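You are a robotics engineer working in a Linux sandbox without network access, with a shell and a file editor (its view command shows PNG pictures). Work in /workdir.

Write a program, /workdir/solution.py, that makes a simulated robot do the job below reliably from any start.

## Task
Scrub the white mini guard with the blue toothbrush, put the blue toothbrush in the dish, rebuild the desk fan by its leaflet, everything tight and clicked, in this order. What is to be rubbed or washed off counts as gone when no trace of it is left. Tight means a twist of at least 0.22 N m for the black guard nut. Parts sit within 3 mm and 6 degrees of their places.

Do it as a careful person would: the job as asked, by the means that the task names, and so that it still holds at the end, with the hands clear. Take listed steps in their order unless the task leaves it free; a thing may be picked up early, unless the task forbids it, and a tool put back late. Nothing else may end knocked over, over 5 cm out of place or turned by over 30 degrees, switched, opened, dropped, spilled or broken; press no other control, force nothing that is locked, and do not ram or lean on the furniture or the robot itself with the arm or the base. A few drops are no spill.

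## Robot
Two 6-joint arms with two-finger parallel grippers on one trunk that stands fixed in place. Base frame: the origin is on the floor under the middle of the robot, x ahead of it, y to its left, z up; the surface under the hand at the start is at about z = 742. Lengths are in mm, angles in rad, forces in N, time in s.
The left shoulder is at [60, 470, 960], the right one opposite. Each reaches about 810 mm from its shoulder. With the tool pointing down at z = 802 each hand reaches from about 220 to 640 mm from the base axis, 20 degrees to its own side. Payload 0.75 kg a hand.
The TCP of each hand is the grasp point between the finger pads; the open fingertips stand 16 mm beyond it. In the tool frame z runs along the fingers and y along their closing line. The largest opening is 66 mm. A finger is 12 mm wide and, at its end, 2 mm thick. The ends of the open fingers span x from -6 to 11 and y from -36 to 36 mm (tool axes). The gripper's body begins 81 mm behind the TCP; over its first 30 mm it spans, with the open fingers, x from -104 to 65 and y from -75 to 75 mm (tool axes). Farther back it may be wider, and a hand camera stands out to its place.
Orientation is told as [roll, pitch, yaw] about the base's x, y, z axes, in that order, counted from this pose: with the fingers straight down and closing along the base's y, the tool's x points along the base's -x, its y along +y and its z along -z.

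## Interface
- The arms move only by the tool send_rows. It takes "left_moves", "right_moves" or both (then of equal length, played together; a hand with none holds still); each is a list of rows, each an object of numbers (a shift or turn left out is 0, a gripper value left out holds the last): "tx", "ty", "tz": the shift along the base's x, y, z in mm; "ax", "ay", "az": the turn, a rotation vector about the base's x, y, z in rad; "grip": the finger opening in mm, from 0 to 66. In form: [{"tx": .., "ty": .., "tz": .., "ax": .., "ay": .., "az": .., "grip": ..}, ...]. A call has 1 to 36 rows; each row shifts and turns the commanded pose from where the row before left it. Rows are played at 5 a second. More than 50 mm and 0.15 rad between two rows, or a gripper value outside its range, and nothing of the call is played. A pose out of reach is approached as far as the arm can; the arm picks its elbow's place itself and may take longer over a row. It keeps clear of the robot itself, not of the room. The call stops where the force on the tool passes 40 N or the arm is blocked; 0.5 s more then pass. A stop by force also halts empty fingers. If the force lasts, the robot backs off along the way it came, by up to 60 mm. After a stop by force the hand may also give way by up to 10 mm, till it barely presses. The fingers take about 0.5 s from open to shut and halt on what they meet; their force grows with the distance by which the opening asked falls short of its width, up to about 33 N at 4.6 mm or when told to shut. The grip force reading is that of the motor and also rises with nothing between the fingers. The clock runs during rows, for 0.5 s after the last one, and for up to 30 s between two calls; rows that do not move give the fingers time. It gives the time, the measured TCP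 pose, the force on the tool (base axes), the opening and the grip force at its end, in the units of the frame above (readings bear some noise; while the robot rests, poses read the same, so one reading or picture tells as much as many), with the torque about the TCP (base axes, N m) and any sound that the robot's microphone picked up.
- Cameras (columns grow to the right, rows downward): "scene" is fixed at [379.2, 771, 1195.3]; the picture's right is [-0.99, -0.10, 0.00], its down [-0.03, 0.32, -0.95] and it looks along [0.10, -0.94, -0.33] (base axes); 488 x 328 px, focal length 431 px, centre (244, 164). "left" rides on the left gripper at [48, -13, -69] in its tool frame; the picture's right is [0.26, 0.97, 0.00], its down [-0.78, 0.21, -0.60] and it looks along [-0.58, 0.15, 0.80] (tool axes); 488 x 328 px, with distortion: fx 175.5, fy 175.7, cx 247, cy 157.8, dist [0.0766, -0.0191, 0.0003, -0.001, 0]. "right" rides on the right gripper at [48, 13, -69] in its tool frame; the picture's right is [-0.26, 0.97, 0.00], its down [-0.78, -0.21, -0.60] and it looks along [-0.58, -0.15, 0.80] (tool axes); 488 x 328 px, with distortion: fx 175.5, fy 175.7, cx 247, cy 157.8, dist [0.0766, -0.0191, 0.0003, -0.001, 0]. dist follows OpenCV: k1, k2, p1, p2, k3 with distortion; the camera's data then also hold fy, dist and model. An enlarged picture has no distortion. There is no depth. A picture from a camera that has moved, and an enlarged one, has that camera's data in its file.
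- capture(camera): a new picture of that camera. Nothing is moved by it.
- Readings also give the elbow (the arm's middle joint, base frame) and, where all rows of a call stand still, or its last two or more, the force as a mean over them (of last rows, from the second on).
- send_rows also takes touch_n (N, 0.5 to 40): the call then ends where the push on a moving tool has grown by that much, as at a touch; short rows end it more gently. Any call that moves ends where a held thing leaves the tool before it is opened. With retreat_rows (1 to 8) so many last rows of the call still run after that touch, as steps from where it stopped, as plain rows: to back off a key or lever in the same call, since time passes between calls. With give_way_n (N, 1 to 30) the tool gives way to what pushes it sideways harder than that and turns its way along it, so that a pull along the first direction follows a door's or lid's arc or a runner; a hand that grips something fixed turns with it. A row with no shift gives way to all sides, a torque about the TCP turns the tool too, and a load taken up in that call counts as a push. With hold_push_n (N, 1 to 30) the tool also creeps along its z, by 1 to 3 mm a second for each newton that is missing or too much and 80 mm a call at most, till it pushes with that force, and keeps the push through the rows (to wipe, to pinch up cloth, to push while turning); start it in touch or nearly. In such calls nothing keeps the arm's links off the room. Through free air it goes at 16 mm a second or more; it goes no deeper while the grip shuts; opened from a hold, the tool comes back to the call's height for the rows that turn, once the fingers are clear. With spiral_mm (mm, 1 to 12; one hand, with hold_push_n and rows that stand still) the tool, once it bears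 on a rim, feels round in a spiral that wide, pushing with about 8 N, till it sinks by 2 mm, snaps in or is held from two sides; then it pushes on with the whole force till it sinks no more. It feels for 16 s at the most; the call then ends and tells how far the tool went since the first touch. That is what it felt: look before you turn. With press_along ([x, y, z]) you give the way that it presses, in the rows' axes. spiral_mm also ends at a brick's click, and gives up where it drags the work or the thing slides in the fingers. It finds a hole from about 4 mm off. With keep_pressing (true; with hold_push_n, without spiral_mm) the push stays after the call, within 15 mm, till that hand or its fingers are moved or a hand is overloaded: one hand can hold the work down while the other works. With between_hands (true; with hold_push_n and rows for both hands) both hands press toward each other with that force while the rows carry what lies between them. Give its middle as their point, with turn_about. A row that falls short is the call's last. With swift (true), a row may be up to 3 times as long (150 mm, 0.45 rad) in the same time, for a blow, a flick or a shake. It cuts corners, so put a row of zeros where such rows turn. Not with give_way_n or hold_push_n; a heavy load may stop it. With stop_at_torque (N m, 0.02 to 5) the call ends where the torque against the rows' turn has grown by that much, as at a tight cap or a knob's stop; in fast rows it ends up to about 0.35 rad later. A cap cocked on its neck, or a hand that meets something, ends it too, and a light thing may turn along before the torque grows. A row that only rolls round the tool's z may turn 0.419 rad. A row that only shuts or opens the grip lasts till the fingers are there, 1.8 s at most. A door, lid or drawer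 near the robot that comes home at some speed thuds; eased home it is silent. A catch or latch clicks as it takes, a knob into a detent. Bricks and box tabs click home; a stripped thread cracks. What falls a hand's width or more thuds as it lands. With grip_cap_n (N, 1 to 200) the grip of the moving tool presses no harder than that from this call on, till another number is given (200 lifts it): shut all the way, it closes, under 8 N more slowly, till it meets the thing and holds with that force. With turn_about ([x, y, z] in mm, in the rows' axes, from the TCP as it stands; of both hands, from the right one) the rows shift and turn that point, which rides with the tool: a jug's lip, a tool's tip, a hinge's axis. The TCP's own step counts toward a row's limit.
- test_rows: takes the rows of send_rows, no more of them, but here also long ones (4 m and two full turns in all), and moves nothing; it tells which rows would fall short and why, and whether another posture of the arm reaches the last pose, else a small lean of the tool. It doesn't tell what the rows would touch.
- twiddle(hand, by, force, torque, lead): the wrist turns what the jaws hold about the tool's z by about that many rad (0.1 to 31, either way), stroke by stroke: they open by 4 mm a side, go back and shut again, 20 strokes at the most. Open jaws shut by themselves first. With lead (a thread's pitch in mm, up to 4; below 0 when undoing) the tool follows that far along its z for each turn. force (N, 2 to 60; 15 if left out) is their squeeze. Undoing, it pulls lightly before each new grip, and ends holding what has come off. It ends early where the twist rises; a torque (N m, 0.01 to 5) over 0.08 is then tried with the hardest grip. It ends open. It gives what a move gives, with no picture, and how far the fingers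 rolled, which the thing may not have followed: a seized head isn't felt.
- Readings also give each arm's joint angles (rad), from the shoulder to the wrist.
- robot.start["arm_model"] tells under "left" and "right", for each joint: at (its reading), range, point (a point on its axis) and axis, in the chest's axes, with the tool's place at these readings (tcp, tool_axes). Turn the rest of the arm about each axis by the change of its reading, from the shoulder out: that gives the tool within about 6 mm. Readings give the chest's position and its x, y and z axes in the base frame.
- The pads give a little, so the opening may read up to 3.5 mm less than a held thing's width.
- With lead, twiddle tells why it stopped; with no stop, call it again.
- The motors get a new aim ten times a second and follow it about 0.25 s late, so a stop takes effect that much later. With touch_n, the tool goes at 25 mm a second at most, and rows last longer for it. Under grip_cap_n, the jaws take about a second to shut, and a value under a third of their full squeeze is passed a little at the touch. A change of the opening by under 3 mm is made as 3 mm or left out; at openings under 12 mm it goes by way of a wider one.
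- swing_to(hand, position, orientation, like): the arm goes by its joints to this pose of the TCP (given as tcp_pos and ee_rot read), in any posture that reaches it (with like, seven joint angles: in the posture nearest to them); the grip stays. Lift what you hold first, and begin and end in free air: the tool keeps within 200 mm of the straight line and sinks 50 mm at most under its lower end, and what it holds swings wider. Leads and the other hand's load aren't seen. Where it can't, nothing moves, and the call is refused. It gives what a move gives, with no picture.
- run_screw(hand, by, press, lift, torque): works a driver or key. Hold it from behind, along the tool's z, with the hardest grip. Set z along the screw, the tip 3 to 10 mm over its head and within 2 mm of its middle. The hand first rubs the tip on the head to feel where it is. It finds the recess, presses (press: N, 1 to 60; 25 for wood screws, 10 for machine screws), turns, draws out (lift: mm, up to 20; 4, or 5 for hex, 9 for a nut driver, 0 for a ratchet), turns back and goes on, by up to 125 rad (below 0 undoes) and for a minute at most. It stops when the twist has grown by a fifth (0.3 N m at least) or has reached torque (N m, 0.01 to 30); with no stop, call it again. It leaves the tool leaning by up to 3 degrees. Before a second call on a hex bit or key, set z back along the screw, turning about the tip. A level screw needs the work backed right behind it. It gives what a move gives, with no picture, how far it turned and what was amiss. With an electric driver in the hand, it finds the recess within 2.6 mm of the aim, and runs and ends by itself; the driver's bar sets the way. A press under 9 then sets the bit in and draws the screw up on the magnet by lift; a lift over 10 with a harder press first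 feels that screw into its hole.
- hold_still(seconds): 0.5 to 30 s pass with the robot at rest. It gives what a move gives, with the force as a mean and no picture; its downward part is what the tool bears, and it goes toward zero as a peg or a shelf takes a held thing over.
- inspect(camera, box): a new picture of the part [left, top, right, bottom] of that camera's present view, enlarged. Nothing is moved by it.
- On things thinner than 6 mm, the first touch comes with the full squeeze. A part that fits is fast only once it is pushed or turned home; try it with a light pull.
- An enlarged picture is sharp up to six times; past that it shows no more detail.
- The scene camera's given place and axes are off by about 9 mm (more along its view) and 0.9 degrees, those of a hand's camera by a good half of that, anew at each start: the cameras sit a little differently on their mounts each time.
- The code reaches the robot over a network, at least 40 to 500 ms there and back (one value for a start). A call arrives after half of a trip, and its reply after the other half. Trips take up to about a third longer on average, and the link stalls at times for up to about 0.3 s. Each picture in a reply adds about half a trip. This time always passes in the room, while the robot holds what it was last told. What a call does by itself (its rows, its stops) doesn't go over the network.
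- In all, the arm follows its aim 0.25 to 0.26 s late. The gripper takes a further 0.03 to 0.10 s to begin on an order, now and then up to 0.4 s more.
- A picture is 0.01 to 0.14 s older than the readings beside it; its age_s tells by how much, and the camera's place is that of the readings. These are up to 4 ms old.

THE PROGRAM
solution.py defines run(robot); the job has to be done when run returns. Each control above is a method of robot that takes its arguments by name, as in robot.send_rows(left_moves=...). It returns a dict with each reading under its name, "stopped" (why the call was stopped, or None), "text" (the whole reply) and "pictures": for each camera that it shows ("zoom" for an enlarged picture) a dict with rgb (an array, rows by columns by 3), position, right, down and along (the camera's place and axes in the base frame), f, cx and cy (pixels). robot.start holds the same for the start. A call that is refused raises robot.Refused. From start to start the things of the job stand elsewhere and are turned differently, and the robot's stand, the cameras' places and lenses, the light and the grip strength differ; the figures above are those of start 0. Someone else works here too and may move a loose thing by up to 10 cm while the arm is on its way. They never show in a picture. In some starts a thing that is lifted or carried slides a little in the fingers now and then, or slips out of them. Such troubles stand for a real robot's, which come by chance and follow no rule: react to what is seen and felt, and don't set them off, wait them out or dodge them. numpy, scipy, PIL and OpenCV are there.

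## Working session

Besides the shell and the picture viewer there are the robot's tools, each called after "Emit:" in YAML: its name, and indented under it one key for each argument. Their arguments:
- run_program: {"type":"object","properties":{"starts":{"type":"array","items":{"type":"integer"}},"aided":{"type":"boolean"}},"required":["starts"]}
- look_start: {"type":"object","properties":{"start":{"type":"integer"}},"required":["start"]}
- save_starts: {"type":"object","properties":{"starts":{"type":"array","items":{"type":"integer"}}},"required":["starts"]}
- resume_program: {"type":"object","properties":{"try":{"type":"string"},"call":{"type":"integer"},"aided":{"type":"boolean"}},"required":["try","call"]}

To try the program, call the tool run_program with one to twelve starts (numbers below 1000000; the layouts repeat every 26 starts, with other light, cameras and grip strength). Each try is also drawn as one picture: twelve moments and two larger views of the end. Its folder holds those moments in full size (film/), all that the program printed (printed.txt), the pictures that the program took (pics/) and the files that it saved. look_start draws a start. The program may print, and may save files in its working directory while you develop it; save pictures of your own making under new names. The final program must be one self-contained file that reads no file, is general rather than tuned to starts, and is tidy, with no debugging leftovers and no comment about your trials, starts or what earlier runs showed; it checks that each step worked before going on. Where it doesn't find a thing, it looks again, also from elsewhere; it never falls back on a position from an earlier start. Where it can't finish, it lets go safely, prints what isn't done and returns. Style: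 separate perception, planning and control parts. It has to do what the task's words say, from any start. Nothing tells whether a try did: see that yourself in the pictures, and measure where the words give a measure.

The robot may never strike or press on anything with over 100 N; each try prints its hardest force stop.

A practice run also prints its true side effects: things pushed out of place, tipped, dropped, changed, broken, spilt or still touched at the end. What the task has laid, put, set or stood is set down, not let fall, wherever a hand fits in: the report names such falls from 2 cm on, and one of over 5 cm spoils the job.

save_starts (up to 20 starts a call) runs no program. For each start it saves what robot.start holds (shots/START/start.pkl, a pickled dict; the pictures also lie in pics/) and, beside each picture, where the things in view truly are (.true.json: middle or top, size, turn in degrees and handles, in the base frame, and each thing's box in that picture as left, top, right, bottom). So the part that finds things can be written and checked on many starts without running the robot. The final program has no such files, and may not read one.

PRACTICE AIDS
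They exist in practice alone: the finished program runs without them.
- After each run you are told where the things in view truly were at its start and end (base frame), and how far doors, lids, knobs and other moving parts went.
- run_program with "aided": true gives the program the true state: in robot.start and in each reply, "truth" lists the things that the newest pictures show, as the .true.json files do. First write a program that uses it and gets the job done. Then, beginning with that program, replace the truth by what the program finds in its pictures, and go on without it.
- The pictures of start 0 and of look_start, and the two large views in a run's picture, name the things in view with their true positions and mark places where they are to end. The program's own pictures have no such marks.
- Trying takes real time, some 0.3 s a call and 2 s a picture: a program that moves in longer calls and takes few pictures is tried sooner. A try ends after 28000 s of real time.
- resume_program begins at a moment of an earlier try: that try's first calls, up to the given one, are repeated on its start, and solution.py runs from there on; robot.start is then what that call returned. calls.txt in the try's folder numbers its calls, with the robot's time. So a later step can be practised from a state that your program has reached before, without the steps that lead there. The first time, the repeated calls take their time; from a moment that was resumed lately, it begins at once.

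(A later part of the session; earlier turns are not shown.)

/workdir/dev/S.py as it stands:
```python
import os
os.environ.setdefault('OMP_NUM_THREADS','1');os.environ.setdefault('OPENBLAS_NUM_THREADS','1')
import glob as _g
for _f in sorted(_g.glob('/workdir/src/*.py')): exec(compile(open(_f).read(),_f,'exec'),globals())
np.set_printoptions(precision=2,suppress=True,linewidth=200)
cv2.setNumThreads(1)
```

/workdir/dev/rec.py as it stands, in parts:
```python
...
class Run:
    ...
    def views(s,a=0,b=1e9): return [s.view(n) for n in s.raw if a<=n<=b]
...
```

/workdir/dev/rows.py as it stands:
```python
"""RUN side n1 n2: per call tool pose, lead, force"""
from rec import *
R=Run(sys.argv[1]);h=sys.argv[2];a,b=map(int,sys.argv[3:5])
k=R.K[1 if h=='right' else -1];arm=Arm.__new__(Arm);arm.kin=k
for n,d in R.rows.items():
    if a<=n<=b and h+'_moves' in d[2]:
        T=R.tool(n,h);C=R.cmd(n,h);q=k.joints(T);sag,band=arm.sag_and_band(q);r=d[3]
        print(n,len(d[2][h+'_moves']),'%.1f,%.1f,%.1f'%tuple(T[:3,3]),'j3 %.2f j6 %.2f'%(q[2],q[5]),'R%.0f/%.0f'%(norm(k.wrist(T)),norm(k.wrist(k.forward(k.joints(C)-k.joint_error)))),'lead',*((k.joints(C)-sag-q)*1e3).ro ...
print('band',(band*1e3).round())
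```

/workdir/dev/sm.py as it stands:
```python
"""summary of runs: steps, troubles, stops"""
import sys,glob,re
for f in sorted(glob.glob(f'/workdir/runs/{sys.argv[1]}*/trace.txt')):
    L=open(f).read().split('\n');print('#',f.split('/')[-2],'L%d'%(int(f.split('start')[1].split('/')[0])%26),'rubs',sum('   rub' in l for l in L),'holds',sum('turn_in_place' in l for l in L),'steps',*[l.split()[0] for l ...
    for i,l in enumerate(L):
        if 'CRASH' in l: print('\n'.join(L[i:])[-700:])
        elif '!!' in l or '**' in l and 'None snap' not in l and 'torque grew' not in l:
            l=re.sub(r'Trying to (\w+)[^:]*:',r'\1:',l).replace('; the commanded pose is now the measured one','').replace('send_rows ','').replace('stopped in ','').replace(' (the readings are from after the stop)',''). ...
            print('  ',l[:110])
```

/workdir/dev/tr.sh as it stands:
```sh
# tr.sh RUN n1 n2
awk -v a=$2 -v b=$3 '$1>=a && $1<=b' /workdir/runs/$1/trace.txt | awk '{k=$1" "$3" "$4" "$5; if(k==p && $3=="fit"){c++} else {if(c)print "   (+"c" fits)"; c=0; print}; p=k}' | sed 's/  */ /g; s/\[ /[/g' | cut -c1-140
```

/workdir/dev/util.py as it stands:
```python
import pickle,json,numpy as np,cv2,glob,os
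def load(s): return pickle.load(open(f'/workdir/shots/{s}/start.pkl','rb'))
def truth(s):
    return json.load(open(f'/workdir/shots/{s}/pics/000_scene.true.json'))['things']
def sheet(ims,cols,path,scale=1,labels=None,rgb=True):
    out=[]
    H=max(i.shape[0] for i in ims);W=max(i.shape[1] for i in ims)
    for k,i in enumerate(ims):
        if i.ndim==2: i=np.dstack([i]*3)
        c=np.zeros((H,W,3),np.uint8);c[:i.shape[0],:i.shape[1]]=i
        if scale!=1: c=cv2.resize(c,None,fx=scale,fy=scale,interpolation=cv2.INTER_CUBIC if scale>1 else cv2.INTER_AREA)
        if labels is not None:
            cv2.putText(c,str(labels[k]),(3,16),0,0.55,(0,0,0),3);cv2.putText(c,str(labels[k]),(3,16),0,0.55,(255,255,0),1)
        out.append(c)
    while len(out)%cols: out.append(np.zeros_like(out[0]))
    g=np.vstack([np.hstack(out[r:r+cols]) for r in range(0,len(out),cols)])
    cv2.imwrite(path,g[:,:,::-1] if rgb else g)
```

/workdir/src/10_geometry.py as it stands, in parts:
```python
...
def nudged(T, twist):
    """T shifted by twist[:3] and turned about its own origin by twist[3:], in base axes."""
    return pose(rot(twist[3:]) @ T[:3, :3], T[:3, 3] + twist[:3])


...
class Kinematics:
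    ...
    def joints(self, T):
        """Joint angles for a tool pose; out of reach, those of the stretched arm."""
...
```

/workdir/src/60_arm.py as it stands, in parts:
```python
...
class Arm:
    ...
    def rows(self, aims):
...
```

Emit:
run_program:
  starts: [79,81,82,85,95,99]

```text
start 79: the program ran to its end; ended at 1494 s after 895 calls; force stops 0; side effects: none; picture: runs/050_start79/film.png
truly, at the start (base frame, mm): blue toothbrush middle [470.0, -243.0, 759.0], turned -178.0 degrees; white mini guard middle [409.0, 166.0, 769.0], turned -88.0 degrees; dish top [325.0, -121.0, 746.0], turned -90.0 degrees; teal front guard middle [675.0, -111.0, 765.0], turned -180.0 degrees; black guard nut middle [619.0, 303.0, 749.0], turned -3.0 degrees; yellow impeller middle [641.0, 184.0, 762.0], turned 90.0 degrees; orange rim cap middle [536.0, -181.0, 750.0], turned 6.0 degrees; orange rim cap middle [381.0, 24.0, 750.0], turned 11.0 degrees; dish middle [325.0, -121.0, 748.0], turned -90.0 degrees; stator middle [460.0, 751.0, 763.0], turned -90.0 degrees; brush rest middle [441.0, -244.0, 752.0], turned -88.0 degrees; blue bearing cover middle [380.0, 554.0, 754.0], turned 90.0 degrees; brass thumb nut middle [315.0, 506.0, 749.0], turned 90.0 degrees; rear motor frame middle [490.0, 566.0, 796.0], turned -90.0 degrees; black capacitor middle [377.0, 468.0, 757.0], turned -90.0 degrees; brass thumb nut middle [315.0, 454.0, 749.0], turned 90.0 degrees
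truly, at the end (base frame, mm): blue toothbrush middle [328.0, -117.0, 752.0], turned 89.0 degrees; white mini guard middle [446.0, -96.0, 864.0], turned -91.0 degrees; dish top [325.0, -121.0, 746.0], turned -90.0 degrees; teal front guard middle [446.0, -96.0, 898.0], turned -90.0 degrees; black guard nut middle [445.0, -96.0, 846.0], turned -99.0 degrees; yellow impeller middle [449.0, -95.0, 877.0], turned 62.0 degrees; orange rim cap middle [333.0, -94.0, 887.0], turned -8.0 degrees; orange rim cap middle [559.0, -97.0, 887.0], turned -76.0 degrees; brass thumb nut middle [315.0, 402.0, 749.0], turned 90.0 degrees; black capacitor middle [377.0, 468.0, 757.0], turned -90.0 degrees; white thermal fuse middle [368.0, 406.0, 754.0], turned -90.0 degrees; brass thumb nut middle [315.0, 350.0, 749.0], turned 90.0 degrees; yellow shaft cap middle [368.0, 351.0, 753.0], turned 90.0 degrees; blue bearing cover middle [380.0, 554.0, 754.0], turned 90.0 degrees; brown plug middle [475.0, -479.0, 770.0], turned 90.0 degrees; front motor shield middle [450.0, 381.0, 756.0], turned -90.0 degrees

start 81: the program ran to its end; ended at 377 s after 230 calls; force stops 0; side effects: none; picture: runs/050_start81/film.png
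truly, at the start (base frame, mm): blue toothbrush middle [512.0, -199.0, 759.0], turned -180.0 degrees; white mini guard middle [416.0, 224.0, 769.0], turned -7.0 degrees; dish top [325.0, -71.0, 746.0], turned -90.0 degrees; teal front guard middle [675.0, -61.0, 765.0], turned -180.0 degrees; black guard nut middle [604.0, 319.0, 749.0], turned 92.0 degrees; yellow impeller middle [687.0, 193.0, 762.0], turned 110.0 degrees; orange rim cap middle [438.0, -129.0, 750.0], turned 83.0 degrees; dish middle [325.0, -71.0, 748.0], turned -90.0 degrees; brush rest middle [483.0, -199.0, 752.0], turned -90.0 degrees; yellow shaft cap middle [368.0, 401.0, 753.0], turned 90.0 degrees; brass thumb nut middle [315.0, 400.0, 749.0], turned 90.0 degrees; brass thumb nut middle [315.0, 452.0, 749.0], turned 90.0 degrees; white thermal fuse middle [368.0, 456.0, 754.0], turned -90.0 degrees; front motor shield middle [450.0, 431.0, 756.0], turned -90.0 degrees; rotor middle [565.0, 421.0, 820.0], turned 90.0 degrees; brass thumb nut middle [315.0, 504.0, 749.0], turned 90.0 degrees
truly, at the end (base frame, mm): blue toothbrush middle [353.0, 194.0, 770.0], turned 65.0 degrees; white mini guard middle [363.0, 160.0, 769.0], turned -75.0 degrees; dish top [325.0, -71.0, 746.0], turned -90.0 degrees; teal front guard middle [675.0, -61.0, 765.0], turned -180.0 degrees; black guard nut middle [604.0, 319.0, 749.0], turned 92.0 degrees; yellow impeller middle [687.0, 193.0, 762.0], turned 110.0 degrees; orange rim cap middle [490.0, 57.0, 750.0], turned 98.0 degrees; orange rim cap middle [438.0, -129.0, 750.0], turned 83.0 degrees; yellow shaft cap middle [368.0, 401.0, 753.0], turned 90.0 degrees; dish middle [325.0, -71.0, 748.0], turned -90.0 degrees; brass thumb nut middle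 [315.0, 400.0, 749.0], turned 90.0 degrees; front motor shield middle [450.0, 431.0, 756.0], turned -90.0 degrees; white thermal fuse middle [368.0, 456.0, 754.0], turned -90.0 degrees; brass thumb nut middle [315.0, 452.0, 749.0], turned 90.0 degrees; rotor middle [565.0, 421.0, 820.0], turned 90.0 degrees; brown lead middle [493.0, -336.0, 751.0]

start 82: the program ran to its end; ended at 1752 s after 1239 calls; force stops 0; side effects: sf front is still touched; picture: runs/050_start82/film.png
truly, at the start (base frame, mm): blue toothbrush middle [527.0, -200.0, 759.0], turned 179.0 degrees; white mini guard middle [430.0, 225.0, 769.0], turned -91.0 degrees; dish top [325.0, -71.0, 746.0], turned -90.0 degrees; teal front guard middle [662.0, -58.0, 765.0], turned 179.0 degrees; black guard nut middle [607.0, 334.0, 749.0], turned -54.0 degrees; yellow impeller middle [658.0, 193.0, 762.0], turned 97.0 degrees; orange rim cap middle [455.0, 91.0, 750.0], turned -166.0 degrees; orange rim cap middle [675.0, 315.0, 750.0], turned -115.0 degrees; dish middle [325.0, -71.0, 748.0], turned -90.0 degrees; yellow shaft cap middle [368.0, 401.0, 753.0], turned 90.0 degrees; rotor middle [565.0, 421.0, 820.0], turned 90.0 degrees; front motor shield middle [450.0, 431.0, 756.0], turned -90.0 degrees; brass thumb nut middle [315.0, 400.0, 749.0], turned 90.0 degrees; white thermal fuse middle [368.0, 456.0, 754.0], turned -90.0 degrees; brass thumb nut middle [315.0, 452.0, 749.0], turned 90.0 degrees; drilled block middle [565.0, 421.0, 764.0], turned 90.0 degrees
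truly, at the end (base frame, mm): blue toothbrush middle [325.0, -69.0, 752.0], turned 89.0 degrees; white mini guard middle [445.0, -47.0, 864.0], turned -91.0 degrees; dish top [325.0, -71.0, 746.0], turned -90.0 degrees; teal front guard middle [199.0, -377.0, 840.0], turned -69.0 degrees; black guard nut middle [445.0, -46.0, 847.0], turned -123.0 degrees; yellow impeller middle [449.0, -44.0, 877.0], turned 66.0 degrees; orange rim cap middle [455.0, 91.0, 750.0], turned -166.0 degrees; orange rim cap middle [675.0, 315.0, 750.0], turned -115.0 degrees; brass thumb nut middle [315.0, 452.0, 749.0], turned 90.0 degrees; brass thumb nut middle [315.0, 504.0, 749.0], turned 90.0 degrees; white thermal fuse middle [368.0, 456.0, 754.0], turned -90.0 degrees; brass thumb nut middle [315.0, 400.0, 749.0], turned 90.0 degrees; yellow shaft cap middle [368.0, 401.0, 753.0], turned 90.0 degrees; black capacitor middle [377.0, 518.0, 757.0], turned -90.0 degrees; brass thumb nut middle [315.0, 556.0, 749.0], turned 90.0 degrees; brown plug middle [475.0, -429.0, 770.0], turned 90.0 degrees

start 85: the program ran to its end; ended at 1752 s after 1027 calls; force stops 1, the hardest at 62 N; side effects: none; picture: runs/050_start85/film.png
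truly, at the start (base frame, mm): blue toothbrush middle [520.0, -301.0, 759.0], turned -178.0 degrees; white mini guard middle [458.0, 44.0, 769.0], turned -91.0 degrees; dish top [375.0, -221.0, 746.0], turned -90.0 degrees; teal front guard middle [725.0, -211.0, 765.0], turned -180.0 degrees; black guard nut middle [545.0, 204.0, 749.0], turned 179.0 degrees; yellow impeller middle [703.0, 92.0, 762.0], turned -23.0 degrees; orange rim cap middle [561.0, -107.0, 750.0], turned 168.0 degrees; orange rim cap middle [592.0, -152.0, 750.0], turned -163.0 degrees; brass thumb nut middle [365.0, 250.0, 749.0], turned 90.0 degrees; brown plug middle [525.0, -579.0, 770.0], turned 90.0 degrees; yellow shaft cap middle [418.0, 251.0, 753.0], turned 90.0 degrees; brass thumb nut middle [365.0, 302.0, 749.0], turned 90.0 degrees; brown plug middle [561.0, -579.0, 770.0], turned 90.0 degrees; brass thumb nut middle [365.0, 354.0, 749.0], turned 90.0 degrees; front motor shield middle [500.0, 281.0, 756.0], turned -90.0 degrees; brown lead middle [543.0, -486.0, 751.0]
truly, at the end (base frame, mm): blue toothbrush middle [376.0, -216.0, 752.0], turned 90.0 degrees; white mini guard middle [494.0, -195.0, 864.0], turned 90.0 degrees; dish top [375.0, -221.0, 746.0], turned -90.0 degrees; teal front guard middle [495.0, -196.0, 898.0], turned 90.0 degrees; black guard nut middle [495.0, -196.0, 846.0], turned 90.0 degrees; yellow impeller middle [499.0, -198.0, 877.0], turned 19.0 degrees; orange rim cap middle [381.0, -195.0, 887.0], turned 36.0 degrees; orange rim cap middle [607.0, -195.0, 887.0], turned -41.0 degrees; brass thumb nut middle [365.0, 406.0, 749.0], turned 90.0 degrees; brass thumb nut middle [365.0, 354.0, 749.0], turned 90.0 degrees; black capacitor middle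 [427.0, 368.0, 757.0], turned -90.0 degrees; brass thumb nut middle [365.0, 302.0, 749.0], turned 90.0 degrees; white thermal fuse middle [418.0, 306.0, 754.0], turned -90.0 degrees; brass thumb nut middle [365.0, 250.0, 749.0], turned 90.0 degrees; yellow shaft cap middle [418.0, 251.0, 753.0], turned 90.0 degrees; front motor shield middle [500.0, 281.0, 756.0], turned -90.0 degrees

start 95: the program ran to its end; ended at 511 s after 316 calls; force stops 0; side effects: none; picture: runs/050_start95/film.png
truly, at the start (base frame, mm): blue toothbrush middle [536.0, -195.0, 759.0], turned 180.0 degrees; white mini guard middle [403.0, 223.0, 769.0], turned 101.0 degrees; dish top [325.0, -71.0, 746.0], turned -90.0 degrees; teal front guard middle [675.0, -61.0, 765.0], turned -180.0 degrees; black guard nut middle [585.0, 302.0, 749.0], turned 90.0 degrees; yellow impeller middle [687.0, 193.0, 762.0], turned 110.0 degrees; orange rim cap middle [473.0, 62.0, 750.0], turned -20.0 degrees; orange rim cap middle [405.0, 56.0, 750.0], turned -76.0 degrees; dish middle [325.0, -71.0, 748.0], turned -90.0 degrees; brush rest middle [507.0, -195.0, 752.0], turned -90.0 degrees; brown lead middle [493.0, -336.0, 751.0]; brass thumb nut middle [315.0, 400.0, 749.0], turned 90.0 degrees; blue lead middle [565.0, -336.0, 751.0]; yellow shaft cap middle [368.0, 401.0, 753.0], turned 90.0 degrees; brown plug middle [475.0, -429.0, 770.0], turned 90.0 degrees
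truly, at the end (base frame, mm): blue toothbrush middle [685.0, -216.0, 748.0], turned -3.0 degrees; white mini guard middle [339.0, 177.0, 769.0], turned -10.0 degrees; dish top [325.0, -71.0, 746.0], turned -90.0 degrees; teal front guard middle [675.0, -61.0, 765.0], turned -180.0 degrees; black guard nut middle [585.0, 302.0, 749.0], turned 90.0 degrees; yellow impeller middle [687.0, 193.0, 762.0], turned 110.0 degrees; orange rim cap middle [473.0, 62.0, 750.0], turned -20.0 degrees; orange rim cap middle [405.0, 56.0, 750.0], turned -76.0 degrees; yellow shaft cap middle [368.0, 401.0, 753.0], turned 90.0 degrees; brass thumb nut middle [315.0, 400.0, 749.0], turned 90.0 degrees; dish middle [325.0, -71.0, 748.0], turned -90.0 degrees; front motor shield middle [450.0, 431.0, 756.0], turned -90.0 degrees; brown lead middle [493.0, -336.0, 751.0]; rotor middle [565.0, 421.0, 820.0], turned 90.0 degrees; drilled block middle [565.0, 421.0, 764.0], turned 90.0 degrees; white plug middle [619.0, -429.0, 770.0], turned 90.0 degrees

start 99: the program ran to its end; ended at 1845 s after 1331 calls; force stops 0; side effects: none; picture: runs/050_start99/film.png
truly, at the start (base frame, mm): blue toothbrush middle [470.0, -199.0, 759.0], turned -171.0 degrees; white mini guard middle [410.0, 177.0, 769.0], turned -81.0 degrees; dish top [325.0, -121.0, 746.0], turned -90.0 degrees; teal front guard middle [675.0, -111.0, 765.0], turned -180.0 degrees; black guard nut middle [605.0, 262.0, 749.0], turned 88.0 degrees; yellow impeller middle [667.0, 122.0, 762.0], turned 108.0 degrees; orange rim cap middle [680.0, 313.0, 750.0], turned 97.0 degrees; orange rim cap middle [538.0, -61.0, 750.0], turned -43.0 degrees; dish middle [325.0, -121.0, 748.0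], turned -90.0 degrees; brush rest middle [441.0, -204.0, 752.0], turned -81.0 degrees; brass thumb nut middle [315.0, 350.0, 749.0], turned 90.0 degrees; yellow shaft cap middle [368.0, 351.0, 753.0], turned 90.0 degrees; brass thumb nut middle [315.0, 402.0, 749.0], turned 90.0 degrees; white thermal fuse middle [368.0, 406.0, 754.0], turned -90.0 degrees; front motor shield middle [450.0, 381.0, 756.0], turned -90.0 degrees; rotor middle [565.0, 371.0, 820.0], turned 90.0 degrees
truly, at the end (base frame, mm): blue toothbrush middle [328.0, -118.0, 752.0], turned 87.0 degrees; white mini guard middle [445.0, -97.0, 864.0], turned 89.0 degrees; dish top [325.0, -121.0, 746.0], turned -90.0 degrees; teal front guard middle [280.0, -404.0, 763.0], turned -53.0 degrees; black guard nut middle [445.0, -96.0, 846.0], turned -19.0 degrees; yellow impeller middle [448.0, -93.0, 877.0], turned 86.0 degrees; orange rim cap middle [680.0, 313.0, 750.0], turned 97.0 degrees; orange rim cap middle [535.0, 41.0, 750.0], turned -67.0 degrees; brass thumb nut middle [315.0, 454.0, 749.0], turned 90.0 degrees; brass thumb nut middle [315.0, 402.0, 749.0], turned 90.0 degrees; black capacitor middle [377.0, 468.0, 757.0], turned -90.0 degrees; white thermal fuse middle [368.0, 406.0, 754.0], turned -90.0 degrees; brass thumb nut middle [315.0, 506.0, 749.0], turned 90.0 degrees; brass thumb nut middle [315.0, 350.0, 749.0], turned 90.0 degrees; yellow shaft cap middle [368.0, 351.0, 753.0], turned 90.0 degrees; blue bearing cover middle [380.0, 554.0, 754.0], turned 90.0 degrees
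```

```bash
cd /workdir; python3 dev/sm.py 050
```

```text
# 050_start79 L1 rubs 9 holds 4 steps 0 76 411 439 510 546 675 741 820 858 893
   761 1319 ** row 10 (right hand): held thing left tool
   761 1319 !! mount: right hand was stopped: row 10 (right hand): held thing left tool.
   895 1494 !! The job is done.
# 050_start81 L3 rubs 0 holds 1 steps 0 76
   156 255 ** row 4 (right hand): held thing left tool
   156 255 !! scrub: right hand was stopped: row 4 (right hand): held thing left tool.
   206 335 !! scrub: no hand can bring blue toothbrush to its place.
   210 344 !! scrub: no hand can bring blue toothbrush to its place.
   215 352 !! scrub: no hand can bring blue toothbrush to its place.
   220 360 !! scrub: no hand can bring blue toothbrush to its place.
   225 368 !! scrub: no hand can bring blue toothbrush to its place.
   230 376 !! scrub: no hand can bring blue toothbrush to its place.
# 050_start82 L4 rubs 9 holds 4 steps 0 76 364 391 407 446 672 728
   605 1005 !! tighten: nut is not tight yet.
   749 1219 ** row 9 (right hand): held thing left tool
   749 1219 !! mount: right hand was stopped: row 9 (right hand): held thing left tool.
   851 1331 !! mount: teal front guard can't be found.
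   948 1436 !! mount: teal front guard can't be found.
   1045 1542 !! mount: teal front guard can't be found.
   1142 1647 !! mount: teal front guard can't be found.
   1239 1752 !! mount: teal front guard can't be found.
# 050_start85 L7 rubs 10 holds 4 steps 0 76 380 407 490 534 697 779 955 992 1025
   799 1439 ** row 10 (right hand): force on tool passed its limit at 62 N
   799 1439 !! mount: right hand was stopped: row 10 (right hand): force on tool passed its limit at 62 N.
   805 1454 ** row 8 (right hand): held thing left tool
   805 1454 !! mount: right hand was stopped: row 8 (right hand): held thing left tool.
   901 1579 !! mount: teal front guard does not go onto its seat.
   1027 1752 !! The job is done.
# 050_start95 L17 rubs 6 holds 2 steps 0 76
   284 470 !! scrub: no hand can bring blue toothbrush to its place.
   291 481 !! scrub: no hand can bring blue toothbrush to its place.
   296 487 !! scrub: no hand can bring blue toothbrush to its place.
   301 493 !! scrub: no hand can bring blue toothbrush to its place.
   306 499 !! scrub: no hand can bring blue toothbrush to its place.
   311 505 !! scrub: no hand can bring blue toothbrush to its place.
   316 511 !! scrub: no hand can bring blue toothbrush to its place.
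# 050_start99 L21 rubs 10 holds 4 steps 0 76 497 524 566 609 753 818
   255 418 !! scrub: white mini guard is not where it was.
   841 1329 ** row 9 (right hand): held thing left tool
   841 1329 !! mount: right hand was stopped: row 9 (right hand): held thing left tool.
   943 1438 !! mount: teal front guard can't be found.
   1040 1539 !! mount: teal front guard can't be found.
   1137 1641 !! mount: teal front guard can't be found.
   1234 1743 !! mount: teal front guard can't be found.
   1331 1845 !! mount: teal front guard can't be found.
```

```bash
cd /workdir/dev; bash tr.sh 050_start79 741 820; python3 rows.py 050_start79 right 757 762;  python3 rows.py 050_start85 right 797 806; python3 - <<'E'
from rec import *
R=Run('050_start79');d=R.rows[761];T=d[4]['right'];k=R.K[1]
for r in d[2]['right_moves'][:14]:
    T=nudged(T,np.array([r.get(x,0) for x in('tx','ty','tz','ax','ay','az')],float));print(T[:3,3].round(),k.joints(T))
print(d[3]['right_joint angles'],len(d[2]['right_moves']))
E
```

```text
741 1273 ===== mount the teal guard cpu 40
741 1273 pick teal front guard right cost 10 lean 0.90 [683.6 -109.2 739.8] -> [454.4 -93.3 873.1]
747 1294 fit teal pick 0.88/0.8 at [683.4 -108.6 740.3] d -0.2 0.7 0.5 /1 -3 0
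750 1297 fit teal take 0.90/0.8 at [683.5 -108.7 740.4] d 0.0 -0.1 0.1 /-0 -1 1
752 1300 settle 1 0.3 -0.7 0.5 /-2 -1 0
753 1302 took 35.9
754 1303 fit_on
761 1319 ** send_rows stopped in row 10 (right hand): the held thing left the tool; the commanded pose is now the measured one None
761 1319 !! Trying to mount the teal guard: the right hand was stopped: stopped in row 10 (right hand): the held thing left the tool; the co
761 1319 recover
763 1323 search
786 1351 fit teal find 0.76/0.7 at [286.5 -405.2 739.5] d 0.7 -0.3 -3.6 /-0 1 -25
786 1351 pick teal front guard right cost 1 lean 0.30 [286.5 -405.2 739.5] -> [454.4 -93.3 873.1]
790 1357 fit teal pick 0.89/0.9 at [287. -406.7 739.7] d 0.4 -1.6 0.2 /-4 0 4
793 1360 fit teal take 0.80/0.6 at [287.1 -406.8 739.8] d 0.2 -0.1 0.1 /1 -0 0
799 1366 settle 5 0.3 -0.1 -0.2 /-2 -1 1
800 1368 took 35.9
801 1369 fit_on
806 1379 fit teal check_grasp 0.83/0.7 at [452.8 -93.6 903.1] d -0.7 0.3 -0.2 /-1 -8 -19
808 1382 settle 1 0.0 0.5 -0.1 /4 -3 2
810 1385 descend True -0.2 -0.8 1.3 /9 -6 -11 [-1.8, -0.2, 3.4]
811 1385 fit teal check_grasp 0.84/0.7 at [454.3 -93.6 874.3] d -0.2 -0.0 -0.1 /-3 7 1
811 1385 relax release [454.7 -95.3 927.8] [-1.8, -0.2, 3.4] -0.25
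820 1398 fit teal measure 0.82/0.6 at [454.4 -93.5 873.4] d 0.1 0.2 -0.9 /-10 -3 11
820 1398 ===== click the far rim cap on cpu 53
820 1398 pick orange rim cap right cost 10 lean 0.45 [574.5 -243.7 740.6] -> [567.5 -94.5 876.8]
757 36 449.9,-174.2,963.2 j3 0.56 j6 1.08 R596/597 lead 330 -9 -22 -1044 328 -1451 F 3 1 -1 M -0.04 w 35.9  
758 14 449.8,-174.3,963.4 j3 0.57 j6 1.08 R595/584 lead 646 -110 173 -1618 -388 -2436 F 2 2 -2 M -0.06 w 35.9  
759 2 450.0,-174.6,944.9 j3 0.62 j6 1.02 R592/580 lead 642 -72 162 -1563 -376 -2341 F 1 0 0 M 0.04 w 35.9  
761 16 194.5,-481.8,887.6 j3 2.43 j6 0.31 R265/106 lead -2507 263 557 2957 -272 434 F 2 1 -1 M -0.03 w 0.0 : the held thing left the tool 
band [2. 7. 8. 3. 4. 2.]
797 2 491.7,-245.6,943.9 j3 0.62 j6 1.00 R592/520 lead 645 -344 654 -1605 -678 -2267 F 1 1 1 M 0.05 w 36.3  
799 16 218.1,-465.6,906.2 j3 2.27 j6 0.22 R309/85 lead -2538 197 798 2980 -225 243 F 2 0 -1 M 0.06 w 29.8 : the force on the tool passed 
801 3 221.4,-465.1,922.8 j3 2.24 j6 0.20 R317/317 lead 3 -7 6 -2 -3 7 F 2 1 -4 M 0.15 w 29.8  
802 4 221.2,-465.7,980.3 j3 2.15 j6 0.16 R340/342 lead 5 -4 -2 -2 -6 4 F 0 0 -3 M 0.01 w 29.8  
804 27 718.5,-211.3,977.6 j3 0.69 j6 2.38 R587/589 lead 1 24 -22 2 -3 7 F -5 -2 -1 M 0.07 w 29.7  
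805 8 721.9,-206.3,819.2 j3 0.86 j6 1.98 R573/573 lead -4 18 5 7 -3 -4 F 1 0 0 M 0.08 w 0.0  the held thing left the tool; 
band [ 2. 21.  8.  3.  4.  2.]
[ 416. -213.  951.] [0.4 0.8 1.  0.5 2.1 0.8]
[ 388. -248.  944.] [0.4 0.6 1.2 0.4 2.  0.7]
[ 360. -283.  937.] [0.4 0.5 1.4 0.3 1.9 0.6]
[ 332. -318.  930.] [0.4 0.4 1.6 0.2 1.9 0.5]
[ 304. -352.  923.] [0.4 0.3 1.8 0.1 1.8 0.4]
[ 276. -387.  916.] [ 0.4  0.3  2.  -0.   1.7  0.4]
[ 248. -422.  909.] [ 0.4  0.2  2.1 -0.1  1.6  0.3]
[ 220. -457.  902.] [ 0.4  0.1  2.3 -0.2  1.6  0.3]
[ 192. -492.  895.] [ 0.4  0.   2.4 -0.3  1.5  0.3]
[ 164. -526.  888.] [ 0.3 -0.1  2.6 -0.5  1.4  0.3]
[ 136. -561.  882.] [ 0.3 -0.1  2.8 -0.6  1.3  0.3]
[ 108. -596.  875.] [ 0.2 -0.2  2.9 -0.8  1.2  0.4]
[  80. -631.  868.] [-0.  -0.2  3.1 -1.1  1.1  0.4]
[  52. -666.  861.] [-0.7 -0.1  3.2 -2.1  1.   0.8]
[0.356, 0.026, 0.0, 2.436, -0.33, 1.497, 0.304] 16
```

```bash
cd /workdir/dev; bash tr.sh 050_start95 100 286 | grep -v -E "settle|white|relax"; echo; bash tr.sh 050_start81 108 207 | grep -v -E "settle"; python3 rows.py 050_start81 right 150 158
```

```text
108 128 dust 9b9b88a9bbbdbbabc9ba99dccecdcdcacccbbcbcbacaa9cabeb9cbb9ba9a
108 128 pick blue toothbrush right cost 19 lean 0.25 [540.4 -195. 743.2] -> [410. -211.4 732.1]
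114 142 fit blue pick 1.00/1.0 at [540. -195.2 743.1] d -0.4 -0.1 -0.0 /0 0 -0
117 145 fit blue take 1.00/1.0 at [540.3 -195.3 743.1] d 0.3 -0.1 -0.0 /-0 0 -1
120 148 took 10.8
121 150 set_down
128 163 fit blue check_grasp 0.80/0.8 at [373.2 -230. 986.6] d 1.8 1.6 1.5 /6 -6 6
137 178 pick blue toothbrush right cost 3 lean 0.08 [410. -211.4 732.1] -> [328.8 -71.5 736.3]
141 181 fit blue pick 1.00/1.0 at [412.2 -211.3 732.1] d 2.2 0.1 0.0 /0 0 -8
144 184 fit blue take 1.00/1.0 at [412.1 -211.5 732.1] d -0.0 -0.2 -0.0 /0 -0 -0
147 187 took 10.8
155 198 fit blue check_grasp 0.86/0.8 at [372.5 -232.9 963.6] d 0.6 0.6 0.9 /6 -6 2
155 198 grasp [0.7 0.1 -1. ] 0.02 spots [20. 60. 100. 140. 180. 220. 260. 300. 340.]
165 210 took 2.5
166 212 turn_in_place
178 244 rub [-0.5 -1.3 -1. ] [2.6, 5.9, 1.0] tilt 0.70 [-0.1 -0.5 0.8]
189 272 rub [1.5 -2.8 -1.4] [3.1, 6.7, 1.3] tilt 0.46 [0.6 0. 0.4]
197 299 rub [-0.1 -1.7 -1.1] [3.7, 6.4, 1.0] tilt 0.46 [0.2 -0.1 0.1]
208 314 dust 9a9a88babaacdbbbcabccbbbcd22222332222223323338ba9cbbfdb9c9ab
212 318 fit blue check_grasp 0.29/0.3 at [368.4 -225.3 951.2] d -4.0 3.8 -10.2 /-55 94 57
 (+1 fits)
212 318 grasp [-1.7 0.5 -1.5] 0.25 spots [290. 332. 372. 414. 454. 496.]
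223 333 took 2.5
224 334 turn_in_place
236 370 rub [0.2 -2.1 -1.7] [1.7, 6.8, 1.1] tilt 0.38 [2.2 -0.5 0.4]
244 396 rub [-2. -2.4 -1.4] [1.1, 4.0, 0.5] tilt 0.30 [2.1 0. -0.2]
252 422 rub [-0.9 -1.4 -1. ] [5.2, 8.0, 1.2] tilt 0.38 [0.4 -2.3 -0.7]
264 438 dust 433334dccbabadabcb9bb9cca92322233222222232222222223333332333
268 442 fit blue check_grasp 0.72/0.7 at [359.5 -228.2 937.4] d -6.2 2.1 -8.2 /-63 94 58
268 442 grasp [-2.2 1.2 -1.8] 0.36 spots [56. 96. 136.]
270 447 set_down
274 453 fit blue check_grasp 0.73/0.7 at [359.4 -231.1 936.3] d -0.2 -3.1 -1.4 /-21 22 -36
284 470 recover

113 182 fit blue pick 0.87/0.9 at [513.6 -198.4 743.8] d -1.6 -1.0 0.0 /-0 0 -2
116 185 fit blue take 0.88/0.9 at [513.7 -198.5 743.8] d 0.1 -0.1 0.0 /-0 0 0
130 203 took 10.9
138 219 fit blue check_grasp 0.86/0.9 at [366.9 -225.3 962.1] d -3.5 4.7 -7.0 /-40 66 65
138 219 grasp [-2. 0.5 -0.8] 0.04 spots [20. 60. 100. 140. 180. 220. 260. 300. 340.]
138 219 pick white mini guard left cost -50 lean 0.49 [360.5 161.4 742.7] -> [360.5 161.4 742.7]
142 228 fit white pick 0.93/1.0 at [360.6 161.1 742.5] d 0.1 -0.2 -0.2 /1 -4 -1
146 233 fit white take 0.86/0.8 at [360.7 160.9 742.5] d 0.1 -0.2 0.0 /0 -1 -0
149 238 took 2.0
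150 240 turn_in_place
152 244 fit white check_grasp 0.55/0.3 at [362.9 165.1 746.8] d 1.9 3.1 -5.4 /-25 -50 -32
 (+1 fits)
156 255 ** send_rows stopped in row 4 (right hand): the held thing left the tool; the commanded pose is now the measured one None
156 255 !! Trying to scrub the white guard: the right hand was stopped: stopped in row 4 (right hand): the held thing left the tool; the com
156 255 recover
162 267 set_down
169 280 fit white check_grasp 0.78/0.6 at [361.2 164.7 764.4] d 0.5 -0.0 0.1 /10 2 9
177 297 relax release [460.3 154.5 778.8] [-2.4, 2.2, 1.2] -0.03
184 308 fit white look_for_dust 0.85/0.9 at [364.1 160.8 742.5] d 3.4 -0.1 -0.0 /-1 6 -1
185 308 dust feffadfedfefccedffeffcffdeeedffbccfdfeee679ceeedefcdefeceefd
185 308 search
206 335 fit blue find 0.71/0.7 at [355.7 194.3 751.4] d -3.3 -0.7 7.8 /7 -4 16
 (+7 fits)
206 335 !! Trying to scrub the white guard: no hand can bring the blue toothbrush to its place.
206 335 recover
155 19 314.4,118.4,856.6 j3 1.06 j6 0.07 R551/552 lead 4 21 -13 2 -3 -2 F -2 -4 0 M 0.0 w 10.9  
156 4 314.8,120.0,803.1 j3 1.09 j6 0.07 R546/546 lead 4 31 -1 -2 -8 4 F -2 -2 0 M 0.03 w 0.0  the held thing left the tool; 
band [ 2. 20.  8.  3.  4.  2.]
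```

```bash
cd /workdir/dev
cat ../src/20_views.py | sed -n 1,110p; python3 - <<'E'
from rec import *
R=Run('050_start81');V=R.views(186,206)
sheet([cv2.resize(v.rgb,(420,282)) for v in V[1::2][:3]],3,'/workdir/v/a.png',labels=[str(v.n) for v in V[1::2][:3]]);print(V[1].rgb.shape)
E
```

```text
# ======================================================================
# Perception: pictures and self-calibration
# ======================================================================

class Lens:
    """Maps between rays in a camera's frame and pixel indices."""

    def __init__(self, picture):
        self.focal = np.array([picture["f"], picture.get("fy", picture["f"])], float)
        self.centre = np.array([picture["cx"], picture["cy"]], float) - 0.5
        self.dist = np.array(picture["dist"], float) if picture.get("dist") is not None else None
        self.size = np.array(picture["rgb"].shape[1::-1])

    def project(self, v):
        n = v[..., :2] / np.maximum(v[..., 2:], 1e-3)
        if self.dist is not None:
            k1, k2, p1, p2, _ = self.dist
            x, y = np.clip(n[..., 0], -3, 3), np.clip(n[..., 1], -3, 3)
            r2 = np.minimum(x * x + y * y, 3.5)
            n = n * (1 + k1 * r2 + k2 * r2 * r2)[..., None] + np.stack(
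                [2 * p1 * x * y + p2 * (r2 + 2 * x * x), p1 * (r2 + 2 * y * y) + 2 * p2 * x * y], -1)
        return n * self.focal + self.centre

    def rays(self, pixels):
        n = (np.asarray(pixels, float).reshape(-1, 2) - self.centre) / self.focal
        if self.dist is not None and len(n):
            n = cv2.undistortPointsIter(n[:, None], np.eye(3), self.dist, None, None, (3, 50, 1e-9))[:, 0]
        return np.column_stack([n, np.ones(len(n))])


def finger_planes():
    """The faces of a hull round one finger, its pad lying in the tool's plane y = 0."""
    sections = [(17, -5, 9, 4), (0, -10, 14, 12), (-44, -28, 28, 26), (-62, -28, 28, 30)]
    return ConvexHull([(x, y, z) for z, back, front, thick in sections
                       for x in (back, front) for y in (-0.5, thick)]).equations


FINGER_PLANES = finger_planes()


class View:
    """A hand camera's picture, placed by the calibrated kinematics of its arm."""

    def __init__(self, picture, kin, opening):
        self.rgb = np.ascontiguousarray(picture["rgb"], np.uint8)
        self.lens = Lens(picture)
        self.kin = kin
        self.opening = opening
        u, _, vt = np.linalg.svd(np.array([picture["right"], picture["down"], picture["along"]], float).T)
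        self.read_joints = kin.joints(pose(u @ vt, picture["position"]) @ inverse(kin.nominal_mount))
        self.place()

    def place(self, reading_noise=0.0):
        self.joints = self.read_joints + self.kin.joint_error + reading_noise
        self.tool = self.kin.forward(self.joints)
        self.camera = self.tool @ self.kin.mount
        self.eye = self.camera[:3, 3]

    def to_camera(self, points):
        return (np.asarray(points, float) - self.eye) @ self.camera[:3, :3]

    def project(self, points):
        return self.lens.project(self.to_camera(points))

    def directions(self, pixels):
        return unit(self.lens.rays(pixels) @ self.camera[:3, :3].T)

    def on_level(self, pixels, z):
        """Where the rays through these pixels meet the height z."""
        d = self.directions(pixels)
        return self.eye + d * ((z - self.eye[2]) / np.minimum(d[:, 2:], -1e-3))

    def behind_fingers(self, points):
        """Which of these points the hand's own fingers hide."""
        eye, ends = self.kin.mount[:3, 3], apply(inverse(self.tool), points)
        hidden = np.zeros(ends.shape[:-1], bool)
        for sign in (1, -1):
            normals = FINGER_PLANES[:, :3] * [1, sign, 1]
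            outside = normals @ eye + FINGER_PLANES[:, 3] - FINGER_PLANES[:, 1] * self.opening / 2
            rate = (ends - eye) @ normals.T
            crossing = -outside / np.where(np.abs(rate) < 1e-9, 1e-9, rate)
            hidden |= np.where(rate < 0, crossing, 0).max(-1) < np.where(rate >= 0, crossing, 1).min(-1)
        return hidden

    def clear(self):
        """Mask of the pixels that show something other than the fingers."""
        width, height = self.lens.size
        pixels = np.stack(np.meshgrid(np.linspace(0, width - 1, width // 4), np.linspace(0, height - 1, height // 4)), -1)
        hidden = self.behind_fingers(self.eye + 500 * self.directions(pixels)).reshape(pixels.shape[:2])
        return 1 - cv2.resize(cv2.dilate(hidden.astype(np.uint8), np.ones((3, 3))), (int(width), int(height)),
                              interpolation=cv2.INTER_NEAREST)

    def log_colour(self):
        return np.log(self.rgb.astype(np.float32) + 10)

    def in_picture(self, points):
        local = self.to_camera(points)
        pixels = self.lens.project(local)
        return (local[..., 2] > 10) & (pixels > 2).all(-1) & (pixels < self.lens.size - 3).all(-1)

    def sample(self, image, points):
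        """The image's values where a two-dimensional array of points is seen."""
        pixels = np.clip(self.project(points), -9, 9999).astype(np.float32)
        return cv2.remap(image, pixels[..., 0], pixels[..., 1], cv2.INTER_LINEAR, borderMode=cv2.BORDER_REPLICATE)

    def shows(self, points):
        return self.in_picture(points) & (self.sample(self.clear, points) > 0)

(327, 488, 3)
```

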